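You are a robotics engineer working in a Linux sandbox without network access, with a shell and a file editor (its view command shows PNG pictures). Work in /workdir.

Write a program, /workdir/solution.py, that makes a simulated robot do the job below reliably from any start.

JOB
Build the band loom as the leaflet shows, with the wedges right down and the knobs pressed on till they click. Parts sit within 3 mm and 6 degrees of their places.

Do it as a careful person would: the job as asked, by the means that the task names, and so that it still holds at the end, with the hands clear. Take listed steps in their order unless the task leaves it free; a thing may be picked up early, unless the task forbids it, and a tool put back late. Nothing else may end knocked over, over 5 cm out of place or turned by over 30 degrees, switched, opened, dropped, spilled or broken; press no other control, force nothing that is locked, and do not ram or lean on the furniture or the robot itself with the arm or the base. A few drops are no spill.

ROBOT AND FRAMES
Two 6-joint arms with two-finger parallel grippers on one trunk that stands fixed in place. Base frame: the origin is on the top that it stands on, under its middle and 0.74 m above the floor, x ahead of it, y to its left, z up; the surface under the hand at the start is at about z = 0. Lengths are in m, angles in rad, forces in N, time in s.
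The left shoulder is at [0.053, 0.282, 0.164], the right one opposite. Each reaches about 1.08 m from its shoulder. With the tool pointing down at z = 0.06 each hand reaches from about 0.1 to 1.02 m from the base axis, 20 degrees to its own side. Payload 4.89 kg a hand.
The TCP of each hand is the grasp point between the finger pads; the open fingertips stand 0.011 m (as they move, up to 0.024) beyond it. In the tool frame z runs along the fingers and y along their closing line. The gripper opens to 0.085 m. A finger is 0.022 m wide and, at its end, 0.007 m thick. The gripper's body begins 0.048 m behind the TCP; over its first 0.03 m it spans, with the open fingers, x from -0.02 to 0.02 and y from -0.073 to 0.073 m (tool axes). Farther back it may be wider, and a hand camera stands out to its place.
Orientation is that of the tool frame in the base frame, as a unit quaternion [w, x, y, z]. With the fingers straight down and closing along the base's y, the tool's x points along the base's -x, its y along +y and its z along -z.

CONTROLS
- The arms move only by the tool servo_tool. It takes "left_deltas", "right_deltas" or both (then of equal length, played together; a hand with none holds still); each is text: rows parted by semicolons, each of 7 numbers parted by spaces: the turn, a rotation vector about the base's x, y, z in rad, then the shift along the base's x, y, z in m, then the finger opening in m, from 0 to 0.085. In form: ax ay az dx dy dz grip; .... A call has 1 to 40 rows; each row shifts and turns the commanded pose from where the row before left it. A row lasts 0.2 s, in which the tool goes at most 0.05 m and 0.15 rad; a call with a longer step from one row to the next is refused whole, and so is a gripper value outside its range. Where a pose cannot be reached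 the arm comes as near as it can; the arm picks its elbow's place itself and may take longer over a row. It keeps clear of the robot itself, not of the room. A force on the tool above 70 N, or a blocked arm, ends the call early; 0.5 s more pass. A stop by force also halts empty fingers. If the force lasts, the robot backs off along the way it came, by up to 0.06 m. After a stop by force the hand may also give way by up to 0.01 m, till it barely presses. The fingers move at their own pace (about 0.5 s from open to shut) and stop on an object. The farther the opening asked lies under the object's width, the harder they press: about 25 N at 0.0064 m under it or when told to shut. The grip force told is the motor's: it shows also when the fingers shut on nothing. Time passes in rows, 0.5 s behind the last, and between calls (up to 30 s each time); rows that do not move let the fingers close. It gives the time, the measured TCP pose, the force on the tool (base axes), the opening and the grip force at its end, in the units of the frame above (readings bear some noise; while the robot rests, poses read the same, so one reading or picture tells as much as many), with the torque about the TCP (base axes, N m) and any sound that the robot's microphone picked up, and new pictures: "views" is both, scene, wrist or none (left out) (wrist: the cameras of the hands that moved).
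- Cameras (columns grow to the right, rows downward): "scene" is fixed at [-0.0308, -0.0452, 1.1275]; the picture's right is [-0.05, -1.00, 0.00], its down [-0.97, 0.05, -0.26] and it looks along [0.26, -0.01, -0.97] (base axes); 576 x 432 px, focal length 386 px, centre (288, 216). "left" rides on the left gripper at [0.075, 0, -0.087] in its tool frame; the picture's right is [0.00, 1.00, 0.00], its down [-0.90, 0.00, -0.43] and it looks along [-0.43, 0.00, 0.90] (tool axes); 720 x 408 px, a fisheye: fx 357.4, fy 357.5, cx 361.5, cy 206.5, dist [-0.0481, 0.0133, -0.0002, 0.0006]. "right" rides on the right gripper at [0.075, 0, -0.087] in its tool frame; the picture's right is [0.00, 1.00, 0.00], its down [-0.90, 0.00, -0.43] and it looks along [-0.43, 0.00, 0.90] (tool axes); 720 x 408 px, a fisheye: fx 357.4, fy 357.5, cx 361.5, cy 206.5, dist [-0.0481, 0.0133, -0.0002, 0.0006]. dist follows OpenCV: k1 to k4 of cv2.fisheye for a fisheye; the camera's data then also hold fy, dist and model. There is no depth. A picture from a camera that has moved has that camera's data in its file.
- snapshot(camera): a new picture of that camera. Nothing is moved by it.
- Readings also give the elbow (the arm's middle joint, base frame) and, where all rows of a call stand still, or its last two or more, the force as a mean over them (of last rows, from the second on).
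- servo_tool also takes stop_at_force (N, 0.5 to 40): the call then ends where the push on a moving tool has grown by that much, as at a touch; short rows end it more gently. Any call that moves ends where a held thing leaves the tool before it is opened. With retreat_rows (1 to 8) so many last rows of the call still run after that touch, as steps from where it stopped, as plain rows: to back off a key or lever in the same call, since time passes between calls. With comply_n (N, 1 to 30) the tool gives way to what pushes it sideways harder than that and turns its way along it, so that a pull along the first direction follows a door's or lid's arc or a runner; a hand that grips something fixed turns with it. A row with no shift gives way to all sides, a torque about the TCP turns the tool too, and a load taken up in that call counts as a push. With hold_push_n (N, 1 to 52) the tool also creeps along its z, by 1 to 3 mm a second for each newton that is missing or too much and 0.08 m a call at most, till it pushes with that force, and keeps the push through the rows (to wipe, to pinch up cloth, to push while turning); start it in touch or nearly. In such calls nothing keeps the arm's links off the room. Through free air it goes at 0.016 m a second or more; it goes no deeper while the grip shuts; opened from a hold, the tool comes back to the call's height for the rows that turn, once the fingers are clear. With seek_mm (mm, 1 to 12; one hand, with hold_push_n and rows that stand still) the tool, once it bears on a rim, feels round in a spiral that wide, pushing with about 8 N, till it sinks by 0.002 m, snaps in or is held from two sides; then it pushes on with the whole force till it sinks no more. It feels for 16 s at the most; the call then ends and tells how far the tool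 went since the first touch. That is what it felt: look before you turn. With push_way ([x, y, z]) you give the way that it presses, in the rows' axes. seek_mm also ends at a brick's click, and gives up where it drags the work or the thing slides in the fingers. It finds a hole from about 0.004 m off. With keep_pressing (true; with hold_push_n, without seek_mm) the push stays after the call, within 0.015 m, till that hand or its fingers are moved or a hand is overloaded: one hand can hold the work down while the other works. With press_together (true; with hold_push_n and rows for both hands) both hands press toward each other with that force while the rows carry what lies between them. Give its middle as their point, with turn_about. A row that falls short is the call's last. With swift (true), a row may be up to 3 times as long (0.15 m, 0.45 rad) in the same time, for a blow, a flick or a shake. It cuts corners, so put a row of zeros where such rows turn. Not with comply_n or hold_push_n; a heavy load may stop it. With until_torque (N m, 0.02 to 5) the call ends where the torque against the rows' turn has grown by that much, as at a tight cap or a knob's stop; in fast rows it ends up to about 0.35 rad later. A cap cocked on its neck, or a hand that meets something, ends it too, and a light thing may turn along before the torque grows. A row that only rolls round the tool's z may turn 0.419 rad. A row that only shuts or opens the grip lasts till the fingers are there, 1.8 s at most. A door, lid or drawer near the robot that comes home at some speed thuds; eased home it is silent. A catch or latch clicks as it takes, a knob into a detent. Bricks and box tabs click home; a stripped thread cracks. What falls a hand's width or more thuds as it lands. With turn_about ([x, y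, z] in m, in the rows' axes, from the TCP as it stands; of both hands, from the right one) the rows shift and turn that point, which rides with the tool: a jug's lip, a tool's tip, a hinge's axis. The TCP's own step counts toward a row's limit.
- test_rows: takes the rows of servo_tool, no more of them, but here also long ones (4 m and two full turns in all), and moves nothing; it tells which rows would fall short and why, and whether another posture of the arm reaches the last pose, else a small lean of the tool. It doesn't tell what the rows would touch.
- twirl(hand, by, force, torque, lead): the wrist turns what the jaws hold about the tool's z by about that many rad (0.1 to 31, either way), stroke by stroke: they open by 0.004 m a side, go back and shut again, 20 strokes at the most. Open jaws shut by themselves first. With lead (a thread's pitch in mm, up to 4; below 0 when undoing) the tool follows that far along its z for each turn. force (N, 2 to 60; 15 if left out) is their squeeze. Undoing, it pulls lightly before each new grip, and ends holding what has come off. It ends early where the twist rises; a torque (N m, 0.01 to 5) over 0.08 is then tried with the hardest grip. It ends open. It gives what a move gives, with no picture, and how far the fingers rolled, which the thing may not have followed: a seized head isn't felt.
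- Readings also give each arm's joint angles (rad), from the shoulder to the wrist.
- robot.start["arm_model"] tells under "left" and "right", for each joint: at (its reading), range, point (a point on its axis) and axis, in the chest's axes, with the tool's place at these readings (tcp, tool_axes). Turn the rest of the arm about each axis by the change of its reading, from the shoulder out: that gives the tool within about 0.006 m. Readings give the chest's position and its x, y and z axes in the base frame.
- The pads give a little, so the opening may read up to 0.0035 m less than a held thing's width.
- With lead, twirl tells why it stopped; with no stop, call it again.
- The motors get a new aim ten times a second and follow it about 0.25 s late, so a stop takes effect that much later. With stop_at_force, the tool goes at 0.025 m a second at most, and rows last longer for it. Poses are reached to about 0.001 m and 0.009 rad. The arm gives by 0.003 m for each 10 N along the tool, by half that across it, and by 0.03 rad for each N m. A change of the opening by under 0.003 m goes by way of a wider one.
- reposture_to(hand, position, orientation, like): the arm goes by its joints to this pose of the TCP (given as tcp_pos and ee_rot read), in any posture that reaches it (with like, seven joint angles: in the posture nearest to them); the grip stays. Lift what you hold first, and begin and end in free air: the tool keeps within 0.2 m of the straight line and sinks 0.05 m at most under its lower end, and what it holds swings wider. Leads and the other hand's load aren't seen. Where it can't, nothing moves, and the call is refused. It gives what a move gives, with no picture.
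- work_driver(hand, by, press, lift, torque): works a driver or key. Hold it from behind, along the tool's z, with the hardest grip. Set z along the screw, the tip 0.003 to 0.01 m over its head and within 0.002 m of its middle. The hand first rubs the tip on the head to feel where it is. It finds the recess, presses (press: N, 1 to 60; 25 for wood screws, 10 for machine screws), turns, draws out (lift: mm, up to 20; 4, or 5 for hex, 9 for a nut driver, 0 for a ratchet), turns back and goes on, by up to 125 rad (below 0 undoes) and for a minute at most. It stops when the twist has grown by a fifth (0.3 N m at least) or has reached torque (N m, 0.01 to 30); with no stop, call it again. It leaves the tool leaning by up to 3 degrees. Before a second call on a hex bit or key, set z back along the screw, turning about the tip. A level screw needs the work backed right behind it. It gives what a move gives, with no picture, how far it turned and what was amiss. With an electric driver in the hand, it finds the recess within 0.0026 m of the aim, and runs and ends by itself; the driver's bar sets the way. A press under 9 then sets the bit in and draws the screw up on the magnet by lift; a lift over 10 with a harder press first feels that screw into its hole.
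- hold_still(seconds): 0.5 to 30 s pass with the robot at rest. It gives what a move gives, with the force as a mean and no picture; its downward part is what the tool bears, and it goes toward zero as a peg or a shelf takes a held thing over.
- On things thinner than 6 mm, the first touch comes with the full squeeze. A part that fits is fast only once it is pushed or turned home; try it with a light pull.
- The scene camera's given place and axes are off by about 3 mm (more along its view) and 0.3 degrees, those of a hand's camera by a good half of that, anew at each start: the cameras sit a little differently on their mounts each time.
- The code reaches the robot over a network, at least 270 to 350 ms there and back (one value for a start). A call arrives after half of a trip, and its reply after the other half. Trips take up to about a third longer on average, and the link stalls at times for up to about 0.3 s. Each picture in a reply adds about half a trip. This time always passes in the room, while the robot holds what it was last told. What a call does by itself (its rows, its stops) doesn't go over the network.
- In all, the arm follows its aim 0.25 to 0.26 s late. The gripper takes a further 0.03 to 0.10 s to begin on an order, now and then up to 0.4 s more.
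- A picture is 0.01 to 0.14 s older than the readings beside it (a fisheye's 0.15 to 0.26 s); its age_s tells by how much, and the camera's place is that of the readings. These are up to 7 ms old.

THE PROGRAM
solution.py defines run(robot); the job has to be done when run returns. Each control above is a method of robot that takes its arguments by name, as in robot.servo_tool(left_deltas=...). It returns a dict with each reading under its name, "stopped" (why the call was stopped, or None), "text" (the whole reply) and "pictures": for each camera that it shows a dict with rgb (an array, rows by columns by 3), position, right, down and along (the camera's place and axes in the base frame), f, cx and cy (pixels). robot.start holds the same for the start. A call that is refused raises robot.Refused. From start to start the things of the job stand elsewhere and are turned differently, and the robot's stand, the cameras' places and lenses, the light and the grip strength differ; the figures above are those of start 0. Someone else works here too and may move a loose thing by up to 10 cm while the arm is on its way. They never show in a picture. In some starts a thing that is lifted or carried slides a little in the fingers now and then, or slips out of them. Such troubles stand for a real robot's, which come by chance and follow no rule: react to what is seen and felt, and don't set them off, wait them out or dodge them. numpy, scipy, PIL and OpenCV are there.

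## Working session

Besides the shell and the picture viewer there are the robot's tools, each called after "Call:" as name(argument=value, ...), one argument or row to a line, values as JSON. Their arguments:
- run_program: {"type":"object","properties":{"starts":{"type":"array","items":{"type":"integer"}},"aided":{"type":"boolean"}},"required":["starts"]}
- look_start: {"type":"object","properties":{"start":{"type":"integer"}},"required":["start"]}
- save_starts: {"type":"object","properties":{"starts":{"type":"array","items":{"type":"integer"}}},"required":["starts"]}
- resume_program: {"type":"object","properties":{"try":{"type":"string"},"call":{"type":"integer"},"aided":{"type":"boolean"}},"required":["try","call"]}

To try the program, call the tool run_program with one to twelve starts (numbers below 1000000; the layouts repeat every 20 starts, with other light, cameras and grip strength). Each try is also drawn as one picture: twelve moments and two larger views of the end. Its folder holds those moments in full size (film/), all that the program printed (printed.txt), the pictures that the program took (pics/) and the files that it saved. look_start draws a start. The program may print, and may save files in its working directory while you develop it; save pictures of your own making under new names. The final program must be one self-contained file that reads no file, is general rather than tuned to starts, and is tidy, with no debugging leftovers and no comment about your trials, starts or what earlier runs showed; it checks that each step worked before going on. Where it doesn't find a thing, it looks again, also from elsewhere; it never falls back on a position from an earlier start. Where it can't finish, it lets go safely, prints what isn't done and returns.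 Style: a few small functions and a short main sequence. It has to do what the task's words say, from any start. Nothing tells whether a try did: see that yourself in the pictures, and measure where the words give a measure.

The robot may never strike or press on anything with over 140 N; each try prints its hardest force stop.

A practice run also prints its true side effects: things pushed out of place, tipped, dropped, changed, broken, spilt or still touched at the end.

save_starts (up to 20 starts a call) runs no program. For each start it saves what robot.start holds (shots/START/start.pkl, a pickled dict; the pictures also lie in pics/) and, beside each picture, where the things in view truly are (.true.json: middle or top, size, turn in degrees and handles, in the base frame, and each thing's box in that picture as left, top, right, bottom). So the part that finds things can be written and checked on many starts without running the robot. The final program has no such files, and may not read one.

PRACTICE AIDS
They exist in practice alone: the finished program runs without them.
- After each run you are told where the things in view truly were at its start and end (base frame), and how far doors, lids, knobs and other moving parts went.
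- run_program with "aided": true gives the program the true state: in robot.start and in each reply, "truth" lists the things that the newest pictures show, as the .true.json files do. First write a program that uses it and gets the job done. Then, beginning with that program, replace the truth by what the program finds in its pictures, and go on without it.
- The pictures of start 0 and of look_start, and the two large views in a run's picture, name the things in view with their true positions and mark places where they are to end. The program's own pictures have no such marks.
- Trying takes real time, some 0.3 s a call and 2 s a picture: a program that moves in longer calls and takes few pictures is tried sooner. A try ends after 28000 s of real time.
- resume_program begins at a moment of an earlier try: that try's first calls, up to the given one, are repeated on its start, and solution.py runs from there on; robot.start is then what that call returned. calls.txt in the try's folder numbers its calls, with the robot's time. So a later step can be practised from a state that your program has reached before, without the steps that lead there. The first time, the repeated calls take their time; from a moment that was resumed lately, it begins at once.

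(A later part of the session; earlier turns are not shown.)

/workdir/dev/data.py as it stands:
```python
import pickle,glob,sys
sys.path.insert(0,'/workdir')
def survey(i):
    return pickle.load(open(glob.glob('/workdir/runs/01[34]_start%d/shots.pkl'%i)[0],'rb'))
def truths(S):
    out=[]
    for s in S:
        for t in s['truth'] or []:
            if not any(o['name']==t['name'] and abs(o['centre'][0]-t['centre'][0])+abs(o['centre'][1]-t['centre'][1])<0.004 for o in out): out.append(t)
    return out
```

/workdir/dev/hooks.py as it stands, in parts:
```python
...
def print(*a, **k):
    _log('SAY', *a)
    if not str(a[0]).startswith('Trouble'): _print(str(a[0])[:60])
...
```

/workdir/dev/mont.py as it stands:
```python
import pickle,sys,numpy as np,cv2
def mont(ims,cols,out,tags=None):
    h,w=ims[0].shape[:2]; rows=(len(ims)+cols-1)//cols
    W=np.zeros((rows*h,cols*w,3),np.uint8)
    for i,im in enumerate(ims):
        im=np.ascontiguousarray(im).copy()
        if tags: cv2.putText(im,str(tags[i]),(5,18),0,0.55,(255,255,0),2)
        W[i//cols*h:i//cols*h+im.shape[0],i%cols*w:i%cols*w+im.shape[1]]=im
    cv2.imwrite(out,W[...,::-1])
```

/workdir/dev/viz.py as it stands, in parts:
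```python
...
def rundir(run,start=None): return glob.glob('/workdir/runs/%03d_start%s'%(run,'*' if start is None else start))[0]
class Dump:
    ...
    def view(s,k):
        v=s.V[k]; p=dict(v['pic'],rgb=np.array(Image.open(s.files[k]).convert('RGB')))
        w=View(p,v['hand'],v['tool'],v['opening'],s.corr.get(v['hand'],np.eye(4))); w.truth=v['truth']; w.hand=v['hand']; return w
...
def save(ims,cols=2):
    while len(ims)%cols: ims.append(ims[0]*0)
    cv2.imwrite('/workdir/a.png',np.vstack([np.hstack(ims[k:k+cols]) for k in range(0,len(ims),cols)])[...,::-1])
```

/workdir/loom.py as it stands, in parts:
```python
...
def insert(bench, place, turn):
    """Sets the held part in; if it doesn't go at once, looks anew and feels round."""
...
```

Call:
run_program(
  starts=[304,227,233,236,230,221,238,232],
  aided=true,
)

```text
start 304: the program ran to its end; ended at 770 s after 296 calls; force stops 0; side effects: none; picture: runs/035_start304/film.png
truly, at the start (base frame, m): loom base middle [0.285, 0.023, 0.016], turned -79.0 degrees; loom side middle [0.3, 0.212, 0.033], turned -89.0 degrees; loom side middle [0.325, -0.125, 0.033], turned -90.0 degrees; loom wedge middle [0.177, 0.306, 0.045], turned -102.0 degrees; loom wedge middle [0.226, 0.295, 0.045], turned -102.0 degrees; loom wedge middle [0.275, 0.285, 0.045], turned -102.0 degrees; loom wedge middle [0.324, 0.274, 0.045], turned -102.0 degrees; heddle middle [0.265, 0.358, 0.05], turned -12.0 degrees; loom beam middle [0.329, -0.183, 0.02], turned -96.0 degrees; loom beam middle [0.322, -0.238, 0.02], turned -96.0 degrees; stick shuttle middle [0.227, -0.397, 0.014], turned -168.0 degrees; beam knob middle [0.417, 0.145, 0.008], turned 180.0 degrees; beam knob middle [0.419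, -0.029, 0.008], turned -98.0 degrees; loom leaflet middle [0.584, 0.07, 0.133], turned -91.0 degrees; beam holder middle [0.331, -0.236, 0.013], turned -96.0 degrees; yarn peg middle [0.43, 0.48, 0.058], turned -90.0 degrees
truly, at the end (base frame, m): loom base middle [0.285, 0.029, 0.016], turned -78.0 degrees; loom side middle [0.27, 0.1, 0.033], turned -78.0 degrees; loom side middle [0.3, -0.043, 0.033], turned -78.0 degrees; loom wedge middle [0.27, -0.061, 0.049], turned -78.0 degrees; loom wedge middle [0.335, -0.047, 0.049], turned -78.0 degrees; loom wedge middle [0.235, 0.104, 0.049], turned -79.0 degrees; loom wedge middle [0.301, 0.118, 0.049], turned -78.0 degrees; heddle middle [0.285, 0.028, 0.082], turned -78.0 degrees; loom beam middle [0.196, 0.003, 0.052], turned 12.0 degrees; loom beam middle [0.376, 0.039, 0.052], turned 12.0 degrees; stick shuttle middle [0.224, 0.015, 0.061], turned -78.0 degrees; beam knob middle [0.214, -0.079, 0.052], turned -168.0 degrees; beam knob middle [0.394, -0.044, 0.052], turned 12.0 degrees; yarn peg middle [0.43, 0.48, 0.058], turned -90.0 degrees; yarn peg middle [0.37, 0.48, 0.058], turned -90.0 degrees; yarn peg middle [0.31, 0.48, 0.058], turned -90.0 degrees
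The loom is built.

start 227: the program ran to its end; ended at 1026 s after 362 calls; force stops 0; side effects: none; picture: runs/035_start227/film.png
truly, at the start (base frame, m): loom base middle [0.306, 0.079, 0.016], turned -95.0 degrees; loom side middle [0.152, 0.271, 0.033], turned 173.0 degrees; loom side middle [0.195, -0.097, 0.033], turned -107.0 degrees; loom wedge middle [0.291, 0.258, 0.045], turned -81.0 degrees; loom wedge middle [0.341, 0.266, 0.045], turned -81.0 degrees; loom wedge middle [0.39, 0.274, 0.045], turned -81.0 degrees; loom wedge middle [0.439, 0.282, 0.045], turned -81.0 degrees; heddle middle [0.354, 0.339, 0.05], turned 9.0 degrees; loom beam middle [0.26, -0.193, 0.02], turned -99.0 degrees; loom beam middle [0.251, -0.248, 0.02], turned -99.0 degrees; stick shuttle middle [0.205, -0.373, 0.014], turned -14.0 degrees; beam knob middle [0.432, 0.12, 0.008], turned 24.0 degrees; beam knob middle [0.394, -0.069, 0.008], turned 73.0 degrees; loom leaflet middle [0.578, 0.043, 0.133], turned -91.0 degrees; yarn peg middle [0.43, 0.48, 0.058], turned -90.0 degrees; axle post middle [0.43, 0.54, 0.059], turned -90.0 degrees
truly, at the end (base frame, m): loom base middle [0.266, 0.069, 0.016], turned -102.0 degrees; loom side middle [0.282, 0.14, 0.033], turned -102.0 degrees; loom side middle [0.251, -0.002, 0.033], turned -101.0 degrees; loom wedge middle [0.216, -0.007, 0.049], turned -101.0 degrees; loom wedge middle [0.316, 0.145, 0.049], turned -102.0 degrees; loom wedge middle [0.25, 0.158, 0.049], turned -102.0 degrees; loom wedge middle [0.282, -0.02, 0.049], turned -102.0 degrees; heddle middle [0.266, 0.069, 0.082], turned 78.0 degrees; loom beam middle [0.355, 0.043, 0.052], turned -12.0 degrees; loom beam middle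 [0.174, 0.081, 0.052], turned -12.0 degrees; stick shuttle middle [0.205, 0.082, 0.061], turned 78.0 degrees; beam knob middle [0.157, -0.002, 0.052], turned 168.0 degrees; beam knob middle [0.337, -0.039, 0.052], turned 168.0 degrees; yarn peg middle [0.43, 0.48, 0.058], turned -90.0 degrees; yarn peg middle [0.37, 0.48, 0.058], turned -90.0 degrees; yarn peg middle [0.31, 0.48, 0.058], turned -90.0 degrees
The loom is built.

start 233: the program ran to its end; ended at 1096 s after 376 calls; force stops 0; side effects: none; picture: runs/035_start233/film.png
truly, at the start (base frame, m): loom base middle [0.199, -0.102, 0.016], turned -10.0 degrees; loom side middle [0.137, 0.157, 0.033], turned -179.0 degrees; loom side middle [0.325, -0.225, 0.033], turned -90.0 degrees; loom wedge middle [0.29, 0.192, 0.045], turned -85.0 degrees; loom wedge middle [0.34, 0.196, 0.045], turned -85.0 degrees; loom wedge middle [0.39, 0.201, 0.045], turned -85.0 degrees; loom wedge middle [0.439, 0.206, 0.045], turned -85.0 degrees; heddle middle [0.358, 0.268, 0.05], turned 5.0 degrees; loom beam middle [0.284, -0.288, 0.02], turned -88.0 degrees; loom beam middle [0.286, -0.343, 0.02], turned -88.0 degrees; stick shuttle middle [0.221, -0.494, 0.014], turned 21.0 degrees; beam knob middle [0.44, 0.064, 0.008], turned -6.0 degrees; beam knob middle [0.404, -0.11, 0.008], turned -115.0 degrees; yarn peg middle [0.43, 0.38, 0.058], turned -90.0 degrees; wedge holder middle [0.361, 0.236, 0.014], turned -85.0 degrees; yarn peg middle [0.37, 0.38, 0.058], turned -90.0 degrees
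truly, at the end (base frame, m): loom base middle [0.284, -0.04, 0.016], turned -22.0 degrees; loom side middle [0.217, -0.013, 0.033], turned 159.0 degrees; loom side middle [0.352, -0.067, 0.033], turned -21.0 degrees; loom wedge middle [0.219, 0.022, 0.049], turned -21.0 degrees; loom wedge middle [0.194, -0.041, 0.049], turned -22.0 degrees; loom wedge middle [0.375, -0.04, 0.049], turned -22.0 degrees; loom wedge middle [0.35, -0.103, 0.049], turned -21.0 degrees; heddle middle [0.283, -0.04, 0.082], turned -22.0 degrees; loom beam middle [0.258, -0.129, 0.052], turned 68.0 degrees; loom beam middle [0.326, 0.042, 0.052], turned 68.0 degrees; stick shuttle middle [0.263, -0.098, 0.061], turned -22.0 degrees; beam knob middle [0.405, 0.011, 0.052], turned -112.0 degrees; beam knob middle [0.337, -0.161, 0.052], turned 68.0 degrees; yarn peg middle [0.43, 0.38, 0.058], turned -90.0 degrees; yarn peg middle [0.37, 0.38, 0.058], turned -90.0 degrees; yarn peg middle [0.31, 0.38, 0.058], turned -90.0 degrees
The loom is built.

start 236: the program ran to its end; ended at 941 s after 335 calls; force stops 0; side effects: none; picture: runs/035_start236/film.png
truly, at the start (base frame, m): loom base middle [0.264, -0.014, 0.016], turned 176.0 degrees; loom side middle [0.287, 0.119, 0.033], turned -100.0 degrees; loom side middle [0.293, -0.182, 0.033], turned -101.0 degrees; loom wedge middle [0.298, 0.246, 0.045], turned -108.0 degrees; loom wedge middle [0.346, 0.23, 0.045], turned -108.0 degrees; loom wedge middle [0.393, 0.215, 0.045], turned -108.0 degrees; loom wedge middle [0.441, 0.2, 0.045], turned -108.0 degrees; heddle middle [0.391, 0.289, 0.05], turned -18.0 degrees; loom beam middle [0.243, -0.271, 0.02], turned -90.0 degrees; loom beam middle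 [0.244, -0.326, 0.02], turned -90.0 degrees; stick shuttle middle [0.252, -0.379, 0.023], turned 0.0 degrees; beam knob middle [0.411, 0.004, 0.008], turned 172.0 degrees; beam knob middle [0.425, -0.073, 0.008], turned 102.0 degrees; loom leaflet middle [0.565, -0.06, 0.133], turned -90.0 degrees; wedge holder middle [0.381, 0.258, 0.014], turned -108.0 degrees; yarn peg middle [0.38, 0.43, 0.058], turned -90.0 degrees
truly, at the end (base frame, m): loom base middle [0.257, -0.012, 0.016], turned 175.0 degrees; loom side middle [0.33, -0.018, 0.033], turned 175.0 degrees; loom side middle [0.184, -0.006, 0.033], turned 176.0 degrees; loom wedge middle [0.17, -0.039, 0.049], turned 175.0 degrees; loom wedge middle [0.176, 0.028, 0.049], turned 175.0 degrees; loom wedge middle [0.344, 0.015, 0.049], turned 175.0 degrees; loom wedge middle [0.338, -0.053, 0.049], turned 175.0 degrees; heddle middle [0.257, -0.012, 0.082], turned -5.0 degrees; loom beam middle [0.241, -0.103, 0.052], turned -95.0 degrees; loom beam middle [0.257, 0.081, 0.052], turned -95.0 degrees; stick shuttle middle [0.262, 0.05, 0.061], turned -5.0 degrees; beam knob middle [0.173, 0.088, 0.052], turned 85.0 degrees; beam knob middle [0.157, -0.096, 0.052], turned 85.0 degrees; yarn peg middle [0.38, 0.43, 0.058], turned -90.0 degrees; yarn peg middle [0.32, 0.43, 0.058], turned -90.0 degrees; yarn peg middle [0.26, 0.43, 0.058], turned -90.0 degrees
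The loom is built.

start 230: the program ran to its end; ended at 853 s after 324 calls; force stops 0; side effects: none; picture: runs/035_start230/film.png
truly, at the start (base frame, m): loom base middle [0.278, 0.06, 0.016], turned -171.0 degrees; loom side middle [0.338, 0.192, 0.033], turned -90.0 degrees; loom side middle [0.222, -0.091, 0.033], turned -97.0 degrees; loom wedge middle [0.192, 0.248, 0.045], turned -71.0 degrees; loom wedge middle [0.239, 0.265, 0.045], turned -71.0 degrees; loom wedge middle [0.286, 0.281, 0.045], turned -71.0 degrees; loom wedge middle [0.333, 0.297, 0.045], turned -71.0 degrees; heddle middle [0.24, 0.339, 0.05], turned 19.0 degrees; loom beam middle [0.337, -0.189, 0.02], turned -91.0 degrees; loom beam middle [0.336, -0.244, 0.02], turned -91.0 degrees; stick shuttle middle [0.293, -0.377, 0.014], turned 26.0 degrees; beam knob middle [0.452, 0.131, 0.008], turned 137.0 degrees; beam knob middle [0.436, 0.051, 0.008], turned -122.0 degrees; loom leaflet middle [0.609, 0.044, 0.133], turned -92.0 degrees; yarn peg middle [0.43, 0.48, 0.058], turned -90.0 degrees; yarn peg middle [0.37, 0.48, 0.058], turned -90.0 degrees
truly, at the end (base frame, m): loom base middle [0.246, 0.054, 0.016], turned 168.0 degrees; loom side middle [0.318, 0.04, 0.033], turned -11.0 degrees; loom side middle [0.175, 0.069, 0.033], turned -11.0 degrees; loom wedge middle [0.171, 0.104, 0.049], turned -11.0 degrees; loom wedge middle [0.157, 0.038, 0.049], turned -12.0 degrees; loom wedge middle [0.322, 0.004, 0.049], turned -11.0 degrees; loom wedge middle [0.335, 0.071, 0.049], turned -12.0 degrees; heddle middle [0.246, 0.054, 0.082], turned -12.0 degrees; loom beam middle [0.222, -0.035, 0.052], turned -102.0 degrees; loom beam middle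 [0.257, 0.147, 0.052], turned -102.0 degrees; stick shuttle middle [0.258, 0.116, 0.061], turned -11.0 degrees; beam knob middle [0.139, -0.018, 0.052], turned -102.0 degrees; beam knob middle [0.174, 0.164, 0.052], turned -102.0 degrees; yarn peg middle [0.43, 0.48, 0.058], turned -90.0 degrees; yarn peg middle [0.37, 0.48, 0.058], turned -90.0 degrees; yarn peg middle [0.31, 0.48, 0.058], turned -90.0 degrees
The loom is built.

start 221: the program ran to its end; ended at 883 s after 341 calls; force stops 0; side effects: none; picture: runs/035_start221/film.png
truly, at the start (base frame, m): loom base middle [0.301, 0.045, 0.016], turned -95.0 degrees; loom side middle [0.283, 0.209, 0.033], turned -82.0 degrees; loom side middle [0.338, -0.13, 0.033], turned -90.0 degrees; loom wedge middle [0.283, 0.289, 0.045], turned -72.0 degrees; loom wedge middle [0.331, 0.305, 0.045], turned -72.0 degrees; loom wedge middle [0.378, 0.32, 0.045], turned -72.0 degrees; loom wedge middle [0.426, 0.335, 0.045], turned -72.0 degrees; heddle middle [0.333, 0.379, 0.05], turned 18.0 degrees; loom beam middle [0.378, -0.217, 0.02], turned -109.0 degrees; loom beam middle [0.359, -0.269, 0.02], turned -109.0 degrees; stick shuttle middle [0.35, -0.322, 0.023], turned -19.0 degrees; beam knob middle [0.427, 0.048, 0.008], turned 115.0 degrees; beam knob middle [0.45, -0.024, 0.008], turned -94.0 degrees; loom leaflet middle [0.605, 0.064, 0.133], turned -89.0 degrees; yarn peg middle [0.43, 0.48, 0.058], turned -90.0 degrees; yarn peg middle [0.37, 0.48, 0.058], turned -90.0 degrees
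truly, at the end (base frame, m): loom base middle [0.307, 0.045, 0.016], turned -95.0 degrees; loom side middle [0.313, 0.118, 0.033], turned -95.0 degrees; loom side middle [0.302, -0.028, 0.033], turned -95.0 degrees; loom wedge middle [0.266, -0.036, 0.049], turned -95.0 degrees; loom wedge middle [0.279, 0.132, 0.049], turned -95.0 degrees; loom wedge middle [0.347, 0.126, 0.049], turned -95.0 degrees; loom wedge middle [0.334, -0.042, 0.049], turned -95.0 degrees; heddle middle [0.307, 0.044, 0.082], turned 86.0 degrees; loom beam middle [0.398, 0.029, 0.052], turned -4.0 degrees; loom beam middle [0.215, 0.045, 0.052], turned -4.0 degrees; stick shuttle middle [0.246, 0.051, 0.061], turned -94.0 degrees; beam knob middle [0.392, -0.056, 0.052], turned -4.0 degrees; beam knob middle [0.209, -0.04, 0.052], turned 176.0 degrees; yarn peg middle [0.43, 0.48, 0.058], turned -90.0 degrees; yarn peg middle [0.37, 0.48, 0.058], turned -90.0 degrees; yarn peg middle [0.31, 0.48, 0.058], turned -90.0 degrees
The loom is built.

start 238: the program ran to its end; ended at 966 s after 344 calls; force stops 0; side effects: none; picture: runs/035_start238/film.png
truly, at the start (base frame, m): loom base middle [0.21, 0.129, 0.016], turned 179.0 degrees; loom side middle [0.277, 0.253, 0.033], turned -89.0 degrees; loom side middle [0.2, -0.008, 0.033], turned 93.0 degrees; loom wedge middle [0.253, 0.315, 0.045], turned -63.0 degrees; loom wedge middle [0.298, 0.337, 0.045], turned -63.0 degrees; loom wedge middle [0.343, 0.359, 0.045], turned -63.0 degrees; loom wedge middle [0.388, 0.382, 0.045], turned -63.0 degrees; heddle middle [0.289, 0.411, 0.05], turned 27.0 degrees; loom beam middle [0.241, -0.122, 0.02], turned -87.0 degrees; loom beam middle [0.243, -0.177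, 0.02], turned -87.0 degrees; stick shuttle middle [0.313, -0.349, 0.014], turned 158.0 degrees; beam knob middle [0.452, 0.13, 0.008], turned -56.0 degrees; beam knob middle [0.437, -0.007, 0.008], turned 168.0 degrees; yarn peg middle [0.43, 0.53, 0.058], turned -90.0 degrees; loom leaflet middle [0.604, 0.203, 0.133], turned -87.0 degrees; axle post middle [0.43, 0.59, 0.059], turned -90.0 degrees
truly, at the end (base frame, m): loom base middle [0.241, 0.096, 0.016], turned -176.0 degrees; loom side middle [0.313, 0.101, 0.033], turned -175.0 degrees; loom side middle [0.168, 0.09, 0.033], turned 4.0 degrees; loom wedge middle [0.159, 0.056, 0.049], turned 4.0 degrees; loom wedge middle [0.154, 0.124, 0.049], turned 5.0 degrees; loom wedge middle [0.327, 0.068, 0.049], turned 5.0 degrees; loom wedge middle [0.322, 0.136, 0.049], turned 5.0 degrees; heddle middle [0.24, 0.095, 0.082], turned 5.0 degrees; loom beam middle [0.24, 0.003, 0.052], turned -85.0 degrees; loom beam middle [0.226, 0.187, 0.052], turned -85.0 degrees; stick shuttle middle [0.236, 0.157, 0.061], turned 5.0 degrees; beam knob middle [0.142, 0.179, 0.052], turned 95.0 degrees; beam knob middle [0.156, -0.003, 0.052], turned -85.0 degrees; yarn peg middle [0.43, 0.53, 0.058], turned -90.0 degrees; yarn peg middle [0.37, 0.53, 0.058], turned -90.0 degrees; loom leaflet middle [0.604, 0.203, 0.133], turned -87.0 degrees
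The loom is built.

start 232: the program ran to its end; ended at 811 s after 291 calls; force stops 0; side effects: none; picture: runs/035_start232/film.png
truly, at the start (base frame, m): loom base middle [0.232, 0.026, 0.016], turned 10.0 degrees; loom side middle [0.22, 0.287, 0.033], turned 25.0 degrees; loom side middle [0.29, -0.104, 0.033], turned -94.0 degrees; loom wedge middle [0.349, 0.303, 0.045], turned -100.0 degrees; loom wedge middle [0.398, 0.294, 0.045], turned -100.0 degrees; loom wedge middle [0.447, 0.285, 0.045], turned -100.0 degrees; loom wedge middle [0.496, 0.276, 0.045], turned -100.0 degrees; heddle middle [0.435, 0.359, 0.05], turned -10.0 degrees; loom beam middle [0.263, -0.179, 0.02], turned -94.0 degrees; loom beam middle [0.259, -0.234, 0.02], turned -94.0 degrees; stick shuttle middle [0.355, -0.36, 0.014], turned -178.0 degrees; beam knob middle [0.456, 0.057, 0.008], turned -60.0 degrees; beam knob middle [0.45, -0.085, 0.008], turned -101.0 degrees; loom leaflet middle [0.612, 0.011, 0.133], turned -90.0 degrees; yarn peg middle [0.43, 0.48, 0.058], turned -90.0 degrees; wedge holder middle [0.429, 0.327, 0.014], turned -100.0 degrees
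truly, at the end (base frame, m): loom base middle [0.287, 0.055, 0.016], turned 4.0 degrees; loom side middle [0.214, 0.05, 0.033], turned 4.0 degrees; loom side middle [0.36, 0.06, 0.033], turned -176.0 degrees; loom wedge middle [0.2, 0.084, 0.049], turned -176.0 degrees; loom wedge middle [0.373, 0.028, 0.049], turned -176.0 degrees; loom wedge middle [0.369, 0.095, 0.049], turned -176.0 degrees; loom wedge middle [0.205, 0.016, 0.049], turned -176.0 degrees; heddle middle [0.288, 0.055, 0.082], turned 4.0 degrees; loom beam middle [0.3, -0.036, 0.052], turned 94.0 degrees; loom beam middle [0.29, 0.148, 0.052], turned 94.0 degrees; stick shuttle middle [0.291, -0.007, 0.061], turned -176.0 degrees; beam knob middle [0.375, 0.153, 0.052], turned 94.0 degrees; beam knob middle [0.385, -0.03, 0.052], turned -86.0 degrees; yarn peg middle [0.43, 0.48, 0.058], turned -90.0 degrees; yarn peg middle [0.37, 0.48, 0.058], turned -90.0 degrees; yarn peg middle [0.31, 0.48, 0.058], turned -90.0 degrees
The loom is built.
```

```bash
cd /workdir; ls runs | grep ^034; for s in 304 227 233 236 230 221 238 232; do echo "== $s"; sed -n '/PICK shuttle/,$p' runs/035_start$s/log.txt | grep -E "MISGRIP|YARN|SAY|PICK|NUDGE|STAND|search shuttle|seat shuttle|CENTRE|wiggle" | cut -c1-100; done
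```

```text
== 304
[241] PICK shuttle right at 227 -396 0 lean 39 cost 3.4 t=617 cpu=66
[251] PICK shuttle right at 438 -381 0 lean 0 cost 4.8 t=645 cpu=67
[259]     YARN v69 0.0 err -0 3 -0
[262]     wiggle 0.0 -> z 47.3 f -1.1 -0.8 3.1
[266]   seat shuttle True 0.4 -0.1 0.1 / 0.1
[272]   seat shuttle True 1.9 -0.2 0.3 / 0.4
[272] CENTRE shuttle 1.9
[272] PICK shuttle left at 224 17 48 lean 0 cost 9.0 t=703 cpu=72
[281] CENTRE heddle -1.6
[281] PICK heddle left at 285 30 40 lean 0 cost 0.0 t=729 cpu=72
[295]   seat shuttle True 0.7 -0.7 1.3 / 0.8
[296] SAY The loom is built.
== 227
[221] PICK shuttle right at 204 -373 0 lean 39 cost 4.7 t=576 cpu=58
[229] SAY Trouble: the shuttle met something on its way down.
[232]     wiggle 0.0 -> z 8.1 f 1.0 4.3 3.0
[234]     wiggle 2.2 -> z 1.8 f 0.6 -0.3 2.6
[245]   search shuttle q0.59 n663 at 209 -373 0 err -2 -0 -1
[245] PICK shuttle right at 209 -373 0 lean 39 cost 4.4 t=655 cpu=63
[252] SAY Trouble: the shuttle met something on its way down.
[264]   search shuttle q0.59 n665 at 210 -375 0 err -2 -1 -1
[264] PICK shuttle right at 210 -375 0 lean 40 cost 5.9 t=712 cpu=67
[271] SAY Trouble: the shuttle met something on its way down.
[274]     wiggle 0.0 -> z 25.2 f 0.1 1.5 4.3
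[285]   search shuttle q0.58 n656 at 213 -376 0 err -1 -0 -1
[285] PICK shuttle right at 213 -376 0 lean 40 cost 5.0 t=782 cpu=71
[294] PICK shuttle right at 285 -260 0 lean 20 cost 6.4 t=809 cpu=72
[297] MISGRIP shuttle -23.2
[302]     YARN v77 24.0 err 0 1 -0
[305]     wiggle 0.0 -> z 62.9 f -0.2 0.8 3.7
[309]   seat shuttle True 2.4 -1.8 0.1 / 0.1
[315]   seat shuttle False 0.4 -1.7 -3.4 / 1.6
[315] SAY Trouble: the shuttle does not sit in its place.
[324]   search shuttle q0.50 n573 at 208 105 55 err -2 -1 1
[324]   seat shuttle False -21.1 -1.8 7.2 / 15.8
[324] PICK shuttle left at 208 105 55 lean 15 cost 9.6 t=897 cpu=89
[333]     YARN v87 0.0 err 0 -1 0
[336]     wiggle 0.0 -> z 48.6 f -0.2 0.7 3.5
[340]   seat shuttle True 0.4 0.4 0.3 / 0.1
[346]   seat shuttle True -1.3 -0.1 0.9 / 0.3
[346] CENTRE knob 1.8
[346] PICK knob right at 337 -41 52 lean 0 cost 3.0 t=972 cpu=96
[361]   seat shuttle True -0.4 -0.5 1.0 / 0.7
[362] SAY The loom is built.
== 233
[243] PICK shuttle right at 221 -495 0 lean 39 cost 8.5 t=642 cpu=62
[247] MISGRIP shuttle -19.2
[252]     YARN v64 17.0 err -2 2 -1
[255]     wiggle 0.0 -> z 64.0 f -0.8 -0.4 3.4
[257]     wiggle 2.2 -> z 53.8 f 0.6 0.0 3.4
[261]   seat shuttle True -2.3 -2.7 0.3 / 0.2
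[267]   seat shuttle True -4.6 -2.1 0.9 / 4.9
[267] CENTRE knob 1.9
[267] PICK knob right at 340 -160 52 lean 0 cost 3.0 t=715 cpu=68
[271] SAY Trouble: the fingers met something on their way to the knob.
[288] SAY Trouble: the shuttle does not sit in its place.
[297]   search shuttle q0.44 n460 at 287 -82 75 err 1 -0 -1
[297]   seat shuttle False 17.6 11.0 10.4 / 105.5
[297] STAND UP shuttle
[297] PICK shuttle left at 287 -82 75 lean 15 cost 11.9 t=816 cpu=85
[300] SAY Trouble: the shuttle is not where it was.
[310]   search shuttle q0.43 n496 at 286 -82 75 err 0 0 -0
[310]   seat shuttle False 16.6 10.6 10.6 / 105.0
[310] STAND UP shuttle
[310] PICK shuttle left at 286 -82 75 lean 15 cost 12.1 t=864 cpu=96
[329] PICK shuttle left at 357 129 0 lean 0 cost 5.5 t=931 cpu=98
[337]     YARN v89 0.0 err 0 -0 -0
[340]     wiggle 0.0 -> z 47.3 f 0.3 -0.9 3.2
[344]   seat shuttle False 0.2 0.5 9.1 / 7.6
[344] SAY Trouble: the shuttle does not sit in its place.
[352]   search shuttle q0.48 n525 at 262 -99 48 err -1 -1 -0
[352]   seat shuttle True 0.6 -0.1 0.0 / 0.3
[359]   seat shuttle True 0.7 0.0 0.5 / 1.1
[359] CENTRE knob 1.5
[359] PICK knob right at 337 -161 52 lean 0 cost 3.0 t=1034 cpu=119
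[375]   seat shuttle True 0.5 -0.1 -0.4 / 1.0
[376] SAY The loom is built.
== 236
[233] PICK shuttle right at 254 -378 10 lean 20 cost 3.7 t=637 cpu=62
[243] PICK shuttle right at 394 -237 0 lean 0 cost 5.3 t=667 cpu=63
[246] MISGRIP shuttle -17.1
[251]     YARN v63 18.0 err 1 -0 -0
[254]     wiggle 0.0 -> z 64.6 f 0.3 -0.1 2.9
[258]   seat shuttle False 1.4 -2.5 9.1 / 7.4
[258] SAY Trouble: the shuttle does not sit in its place.
[266]   search shuttle q0.59 n579 at 241 53 55 err 1 1 0
[266]   seat shuttle False 19.0 -2.6 6.5 / 15.4
[266] PICK shuttle left at 241 53 55 lean 15 cost 9.6 t=725 cpu=79
[274]     YARN v70 0.0 err 0 0 0
[277]     wiggle 0.0 -> z 50.7 f -1.3 1.0 -1.0
[281]   seat shuttle True 0.7 0.4 0.4 / 0.3
[287]   seat shuttle True 2.0 -0.3 1.3 / 0.5
[287] CENTRE knob 1.8
[287] PICK knob right at 158 -96 52 lean 0 cost 3.2 t=801 cpu=84
[296] CENTRE knob -2.4
[296] PICK knob left at 173 87 52 lean 0 cost 3.0 t=830 cpu=84
[305] CENTRE shuttle 2.0
[305] PICK shuttle left at 263 50 48 lean 0 cost 9.0 t=857 cpu=85
[319]   seat shuttle True 0.6 -0.9 0.5 / 1.3
[319] CENTRE knob 2.0
[319] PICK knob left at 174 88 52 lean 0 cost 3.0 t=887 cpu=89
[334]   seat shuttle True 0.7 -1.5 -0.7 / 0.5
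[335] SAY The loom is built.
== 230
[250] PICK shuttle right at 294 -376 0 lean 20 cost 2.9 t=622 cpu=65
[260] PICK shuttle right at 459 -274 0 lean 0 cost 6.1 t=651 cpu=66
[263] MISGRIP shuttle -17.4
[268]     YARN v70 18.0 err 3 -0 0
[271]     wiggle 0.0 -> z 64.2 f -1.0 0.0 2.6
[273]     wiggle 2.2 -> z 55.8 f 1.9 2.7 3.3
[275]     wiggle -2.2 -> z 55.7 f -1.7 0.9 3.4
[279]   seat shuttle False -0.2 -1.3 9.5 / 7.6
[279] SAY Trouble: the shuttle does not sit in its place.
[287]   search shuttle q0.52 n534 at 272 114 60 err -0 2 1
[287]   seat shuttle False -11.8 -1.8 12.4 / 8.2
[287] PICK shuttle left at 272 114 60 lean 8 cost 6.4 t=732 cpu=78
[295]     YARN v77 0.0 err 0 -0 1
[298]     wiggle 0.0 -> z 56.6 f -0.7 -0.8 -0.4
[302]   seat shuttle True -0.6 -0.4 0.2 / 0.1
[308]   seat shuttle True 0.7 -0.6 1.0 / 1.3
[308] CENTRE knob 2.3
[308] PICK knob left at 173 163 52 lean 0 cost 5.8 t=802 cpu=85
[323]   seat shuttle True 1.1 -0.6 1.8 / 0.8
[324] SAY The loom is built.
== 221
[250] PICK shuttle right at 352 -323 9 lean 0 cost 6.6 t=633 cpu=63
[254] MISGRIP shuttle -22.8
[259]     YARN v69 24.0 err -0 -4 -1
[262]     wiggle 0.0 -> z 64.0 f -0.1 0.2 2.8
[266]   seat shuttle False -5.5 1.2 9.7 / 7.8
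[266] SAY Trouble: the shuttle does not sit in its place.
[274]   search shuttle q0.58 n560 at 244 27 54 err 2 -1 0
[274]   seat shuttle False 19.5 1.5 6.4 / 14.9
[274] PICK shuttle left at 244 27 54 lean 14 cost 9.6 t=694 cpu=75
[282]     YARN v76 0.0 err -0 -0 0
[287]   seat shuttle True -1.4 -0.5 0.4 / 0.1
[293]   seat shuttle True -3.0 -0.6 0.7 / 0.3
[293] CENTRE knob -1.7
[293] PICK knob right at 205 -39 52 lean 0 cost 3.0 t=753 cpu=80
[302] CENTRE knob 1.8
[302] PICK knob right at 388 -57 52 lean 0 cost 3.0 t=777 cpu=80
[310] CENTRE shuttle -3.0
[310] PICK shuttle left at 243 50 48 lean 0 cost 9.0 t=791 cpu=80
[325]   seat shuttle True -1.6 0.2 0.8 / 0.6
[325] CENTRE knob -2.3
[325] PICK knob right at 206 -39 52 lean 0 cost 3.0 t=828 cpu=84
[340]   seat shuttle True -2.4 0.3 1.7 / 1.5
[341] SAY The loom is built.
== 238
[259] PICK shuttle left at 314 -351 0 lean 20 cost 5.3 t=705 cpu=85
[265] SAY Trouble: the shuttle slipped out of the hand.
[275]   search shuttle q0.59 n648 at 407 -134 0 err 1 -1 -1
[275] PICK shuttle left at 407 -134 0 lean 0 cost 6.1 t=747 cpu=88
[278] MISGRIP shuttle -25.1
[283]     YARN v76 27.0 err -3 0 0
[286]     wiggle 0.0 -> z 65.0 f 0.1 0.7 3.7
[290]   seat shuttle False -1.5 0.6 9.4 / 7.5
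[290] SAY Trouble: the shuttle does not sit in its place.
[298]   search shuttle q0.56 n570 at 210 153 55 err 1 -0 0
[298]   seat shuttle False 23.0 2.3 7.3 / 16.4
[298] PICK shuttle left at 210 153 55 lean 16 cost 9.9 t=812 cpu=102
[305]     YARN v83 0.0 err 1 0 0
[308]     wiggle 0.0 -> z 56.7 f -0.2 -0.2 -0.3
[312]   seat shuttle True -0.6 0.7 0.2 / 0.1
[318]   seat shuttle True 0.5 0.2 0.1 / 0.4
[318] CENTRE knob 3.1
[318] PICK knob left at 142 181 52 lean 0 cost 6.7 t=876 cpu=107
[327] CENTRE knob -1.6
[327] PICK knob right at 156 -3 52 lean 0 cost 3.0 t=903 cpu=107
[343]   seat shuttle True 0.3 0.0 0.9 / 0.4
[344] SAY The loom is built.
== 232
[226] PICK shuttle right at 356 -360 0 lean 0 cost 5.9 t=617 cpu=58
[230] MISGRIP shuttle -20.4
[235]     YARN v61 23.0 err 5 0 0
[240]   seat shuttle False -4.3 0.2 9.6 / 7.8
[240] SAY Trouble: the shuttle does not sit in its place.
[248]   search shuttle q0.53 n517 at 315 -5 55 err 1 1 1
[248]   seat shuttle False 18.6 -0.2 6.6 / 15.3
[248] PICK shuttle right at 315 -5 55 lean 15 cost 9.6 t=672 cpu=76
[255]     YARN v68 0.0 err 2 0 -0
[258]     wiggle 0.0 -> z 53.0 f -1.4 -1.4 2.6
[262]   seat shuttle True -0.3 -0.1 0.1 / 0.1
[268]   seat shuttle True -2.1 -0.5 0.7 / 0.9
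[268] CENTRE knob -1.5
[268] PICK knob right at 386 -30 52 lean 0 cost 3.0 t=743 cpu=81
[276] CENTRE shuttle -2.1
[276] PICK shuttle right at 292 -6 48 lean 0 cost 9.0 t=766 cpu=81
[290]   seat shuttle True 0.4 -0.9 1.4 / 0.5
[291] SAY The loom is built.
```

```bash
cd /workdir; sed -n '/PICK shuttle/,/^\[294\]/p' runs/035_start227/log.txt | cut -c1-130 | grep -v "fit#.*locate" | head -50; cat dev/t_rel.py | head -30; OMP_NUM_THREADS=1 python dev/t_rel.py 35
```

```text
[221] PICK shuttle right at 204 -373 0 lean 39 cost 4.7 t=576 cpu=58
[224]     fit#74 take shuttle v60 q0.74 n91 d 0.4 0.5 0.0 / 0.0 0.0 -0.1 err -1 0 -1
[226]     push 40 left 0.1 f 0.2 0.6 0.3
[227]     grip 0 -> 11.0
[227]   set down at 409 -189 0
[229]       ! stopped in row 4 (right hand): the force on the tool changed []
[229]     push 33 left 30.9 f 0.2 -0.3 0.8
[229] SAY Trouble: the shuttle met something on its way down.
[229]   set down at 204 -373 0
[231]       ! stopped in row 9 (right hand): the force on the tool changed []
[231]     push 32 left 17.5 f 1.7 5.9 -0.6
[232]     wiggle 0.0 -> z 8.1 f 1.0 4.3 3.0
[233]       ! stopped in row 4 (right hand): the force on the tool changed []
[233]     push 11 left 10.3 f 4.8 0.0 -1.5
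[234]     wiggle 2.2 -> z 1.8 f 0.6 -0.3 2.6
[235]       ! stopped in row 3 (right hand): the force on the tool changed []
[235]     push 5 left 1.6 f 0.3 -0.6 1.3
[236]     grip 22 -> 21.6
[242]       ! None ["right hand out of reach, approached as far as the arm can: row 6 (row 6: the arm would meet the robot's body;
[245]   search shuttle q0.59 n663 at 209 -373 0 err -2 -0 -1
[245]   search beam cradle q0.57 n291 at 361 -126 0 err -2 -5 -0
[245] ASIDE shuttle
[245] PICK shuttle right at 209 -373 0 lean 39 cost 4.4 t=655 cpu=63
[247]     fit#76 take shuttle v65 q0.77 n90 d 0.8 0.6 -0.0 / 0.0 0.0 -0.0 err -1 -0 -1
[249]     push 40 left 0.5 f 0.0 0.1 0.4
[250]     grip 0 -> 10.6
[250]   set down at 372 -246 0
[252]       ! stopped in row 2 (right hand): the force on the tool changed []
[252]     push 32 left 32.9 f 0.4 0.3 0.0
[252] SAY Trouble: the shuttle met something on its way down.
[252]   set down at 210 -373 0
[254]       ! stopped in row 17 (right hand): the force on the tool change []
[254]     push 32 left 3.6 f 2.9 -0.4 4.5
[255]     grip 22 -> 21.4
[264]   search shuttle q0.59 n665 at 210 -375 0 err -2 -1 -1
[264] ASIDE shuttle
[264] PICK shuttle right at 210 -375 0 lean 40 cost 5.9 t=712 cpu=67
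[266]     fit#77 take shuttle v70 q0.80 n91 d 0.5 0.5 -0.0 / 0.0 0.0 0.2 err -1 -0 -1
[268]     push 40 left 0.7 f 0.7 0.4 -0.6
[269]     grip 0 -> 10.7
[269]   set down at 385 -265 0
[271]       ! stopped in row 3 (right hand): the force on the tool changed []
[271]     push 33 left 32.7 f 0.1 -0.2 0.4
[271] SAY Trouble: the shuttle met something on its way down.
[271]   set down at 211 -374 0
[273]       ! stopped in row 3 (right hand): the force on the tool changed []
[273]     push 31 left 29.6 f -0.2 0.2 0.3
[274]     wiggle 0.0 -> z 25.2 f 0.1 1.5 4.3
[275]       ! stopped in row 15 (right hand): the force on the tool change []
[275]     push 28 left 3.2 f -0.3 -0.7 0.8
"""true places of the parts in the loom's frame, from the last views of runs"""
from viz import *
from collections import defaultdict
A=defaultdict(list)
for d in sorted(sum([glob.glob('/workdir/runs/%03d_*'%int(r)) for r in sys.argv[1:]],[])):
    if not os.path.exists(d+'/dump.pkl'): continue
    D=Dump(d); V=[v for v in D.V[-3:] if v['truth']]
    if not V: continue
    tt=max((v['truth'] for v in V),key=len); b=[t for t in tt if t['name']=='loom base']
    W=np.array([t['centre'] for t in tt if t['name']=='loom wedge' and t['centre'][2]>0.047])
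    F=[f for f in D.F if f['shape']=='loom']
    if not b or len(W)<4: continue
    T=pose(*b[0]['centre'][:2],0,heading(F[-1]['result'][0])); out=[]
    for t in tt:
        p=apply(inv(T),np.array([t['centre']]))[0]*1000
        if abs(p[:2]).max()<110 and t['name']!='loom base': A[t['name'],np.sign(round(p[0]/20)),np.sign(round(p[1]/20))].append(p)
for k in sorted(A): print(k,len(A[k]),np.round(np.mean(A[k],0),1),np.round(np.std(A[k],0),1))
('beam knob', np.int64(1), np.int64(-1)) 8 [ 92.2 -92.   52. ] [0.7 1.  0. ]
('beam knob', np.int64(1), np.int64(1)) 8 [92.9 91.9 52. ] [1.3 0.3 0. ]
('heddle', np.int64(0), np.int64(0)) 8 [ 0.4  0.  82. ] [0.7 0.4 0. ]
('loom beam', np.int64(0), np.int64(-1)) 8 [  7.5 -92.3  52. ] [0.6 0.5 0. ]
('loom beam', np.int64(0), np.int64(1)) 8 [ 8.2 92.1 52. ] [1.1 0.5 0. ]
('loom side', np.int64(-1), np.int64(0)) 8 [-72.8   0.2  33. ] [0.4 0.5 0. ]
('loom side', np.int64(1), np.int64(0)) 8 [73.1  0.  33. ] [0.3 0.4 0. ]
('loom wedge', np.int64(-1), np.int64(-1)) 8 [-84.  -33.9  49. ] [0.4 0.4 0. ]
('loom wedge', np.int64(-1), np.int64(1)) 8 [-84.1  34.   49. ] [0.5 0.5 0. ]
('loom wedge', np.int64(1), np.int64(-1)) 8 [ 84.3 -33.8  49. ] [0.5 0.6 0. ]
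('loom wedge', np.int64(1), np.int64(1)) 8 [84.5 33.7 49. ] [0.3 0.3 0. ]
('stick shuttle', np.int64(0), np.int64(-1)) 8 [  0.3 -62.1  61. ] [0.9 0.6 0. ]
```

```bash
cd /workdir; ls runs/035_start227/film; sed -n '227,231p;250,254p;269,273p' runs/035_start227/calls.txt; sed -n '/^\[285\] PICK shuttle/,/^\[294\]/p' runs/035_start227/log.txt | cut -c1-130; grep -h "met something on its way down" runs/0[23]*/log.txt | cut -d' ' -f4-5 | sort | uniq -c; grep -l "shuttle met something on its way down" runs/0[23]*/log.txt
```

```text
00_0s.png
01_32s.png
02_72s.png
03_103s.png
04_167s.png
05_240s.png
06_307s.png
07_430s.png
08_534s.png
09_664s.png
10_926s.png
11_1026s.png
227 592.0 s servo_tool
228 598.9 s servo_tool
229 600.6 s servo_tool
230 607.2 s servo_tool
231 609.9 s servo_tool
250 670.1 s servo_tool
251 675.6 s servo_tool
252 676.9 s servo_tool
253 681.8 s servo_tool
254 686.1 s servo_tool
269 726.8 s servo_tool
270 734.3 s servo_tool
271 735.7 s servo_tool
272 743.0 s servo_tool
273 744.4 s servo_tool
[285] PICK shuttle right at 213 -376 0 lean 40 cost 5.0 t=782 cpu=71
[287]     fit#78 take shuttle v75 q0.79 n90 d 0.5 0.5 0.0 / 0.0 0.0 0.1 err -1 0 -1
[289]     push 40 left 0.6 f -0.1 0.6 -0.1
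[290]     grip 0 -> 11.5
[290]   set down at 285 -260 0
[292]       ! stopped in row 17 (right hand): the force on the tool change []
[292]     push 33 left 5.1 f -0.6 -0.3 1.9
[293]     grip 22 -> 21.4
[294] PICK shuttle right at 285 -260 0 lean 20 cost 6.4 t=809 cpu=72
      9 the heddle
      1 the knob
      5 the shuttle
runs/027_start87/log.txt
runs/029_start123/log.txt
runs/035_start227/log.txt
```

View /workdir/runs/035_start227/film.png

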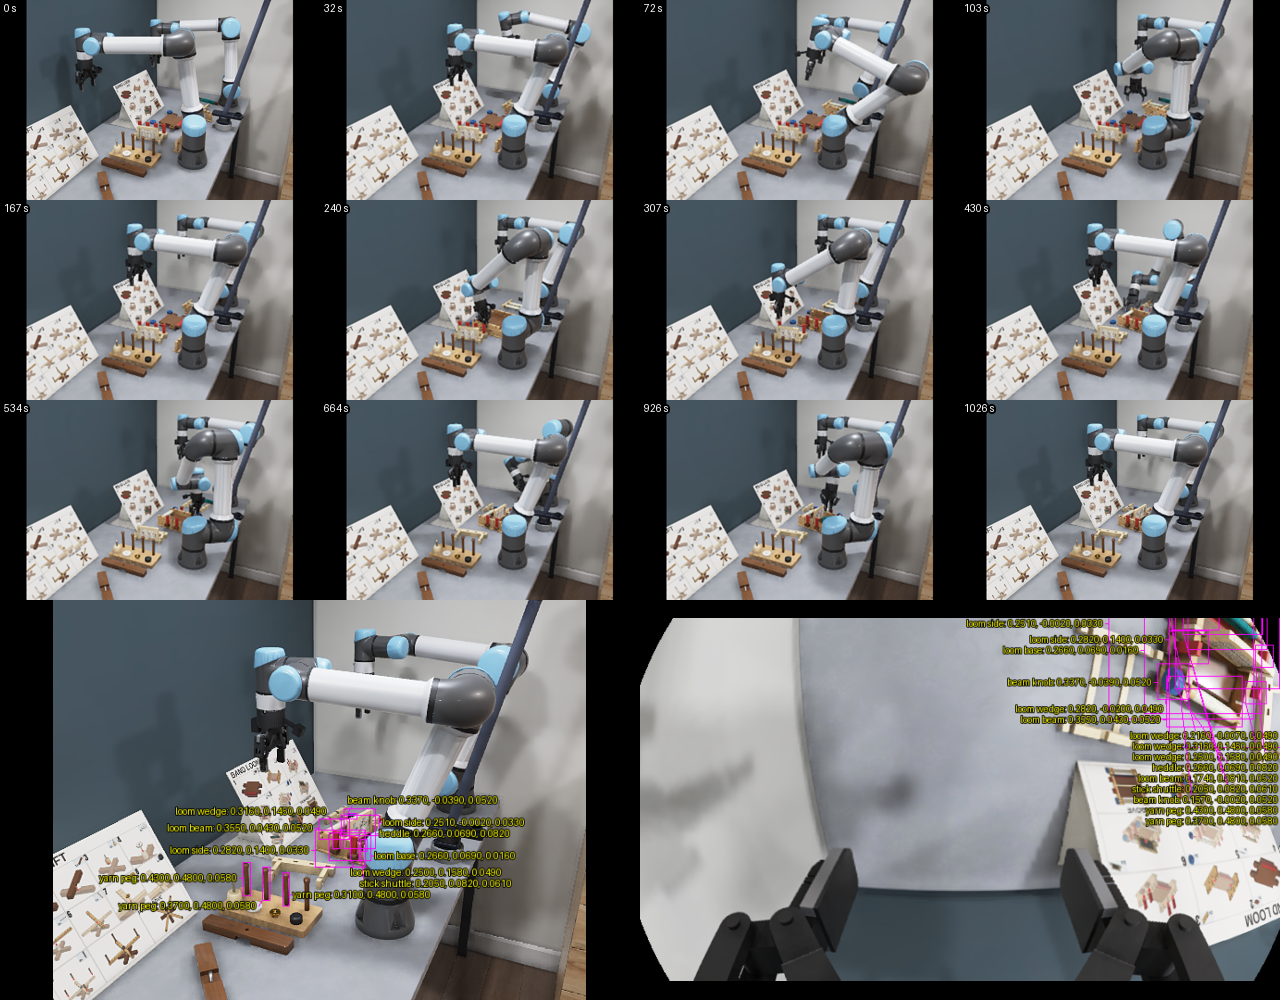

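```bash
cd /workdir; OMP_NUM_THREADS=1 python - <<'E'
import sys; sys.path.insert(0,'dev')
from viz import *
D=Dump(rundir(35,227)); last=None
for k,v in enumerate(D.V):
    for t in v['truth'] or []:
        if t['name']=='beam holder':
            c=(tuple(t['centre']),t['yaw'])
            if c!=last: print(k,v['call'],c); last=c
print([(k,D.V[k]['call']) for k in range(56,78)])
E
grep -n "cradle\|SAY\|site" runs/035_start227/log.txt | cut -c1-120 | head -20
```

```text
8 23 ((0.26, -0.246, 0.013), -99.0)
61 239 ((0.363, -0.121, 0.013), -98.0)
[(56, 209), (57, 211), (58, 216), (59, 221), (60, 224), (61, 239), (62, 241), (63, 243), (64, 245), (65, 247), (66, 258), (67, 260), (68, 262), (69, 264), (70, 266), (71, 279), (72, 281), (73, 283), (74, 285), (75, 287), (76, 296), (77, 302)]
22:[42]   search beam cradle q0.76 n789 at 258 -248 0 err -2 -2 -0
23:[42] site -37 -7 -5
232:[229] SAY Trouble: the shuttle met something on its way down.
244:[245]     fit#75 locate beam cradle v62,61,63,64 q0.01 n990 d -3.1 -1.3 0.0 / 0.0 0.0 -0.7 err -101 -127 -0
246:[245]   search beam cradle q0.57 n291 at 361 -126 0 err -2 -5 -0
255:[252] SAY Trouble: the shuttle met something on its way down.
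269:[271] SAY Trouble: the shuttle met something on its way down.
314:[315] SAY Trouble: the shuttle does not sit in its place.
399:[362] SAY The loom is built.
```

```bash
cd /workdir; rm -f a.png; OMP_NUM_THREADS=1 python - <<'E'
import sys; sys.path.insert(0,'dev')
from viz import *
D=Dump(rundir(35,227))
print([(k,v['call']) for k,v in enumerate(D.V) if any(t['name']=='beam holder' for t in v['truth'] or [])])
save([D.view(k).picture['rgb'] for k in (59,60,61,63)],2)
E
```

```text
[(8, 23), (9, 25), (10, 27), (11, 29), (12, 31), (14, 35), (20, 55), (21, 61), (22, 64), (23, 68), (35, 115), (36, 120), (38, 127), (39, 132), (40, 134), (41, 139), (42, 144), (43, 146), (44, 151), (45, 156), (46, 159), (47, 164), (48, 167), (49, 171), (50, 178), (52, 190), (53, 195), (54, 198), (55, 202), (56, 209), (58, 216), (59, 221), (60, 224), (61, 239), (62, 241), (63, 243), (64, 245), (65, 247), (66, 258), (67, 260), (68, 262), (69, 264), (70, 266), (71, 279), (72, 281), (73, 283), (74, 285), (75, 287), (76, 296), (77, 302), (78, 309), (79, 311), (80, 313), (81, 315), (83, 320), (84, 322), (85, 324), (86, 328), (87, 333), (88, 340), (89, 342), (90, 344), (91, 346), (92, 349), (94, 359), (95, 361)]
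```

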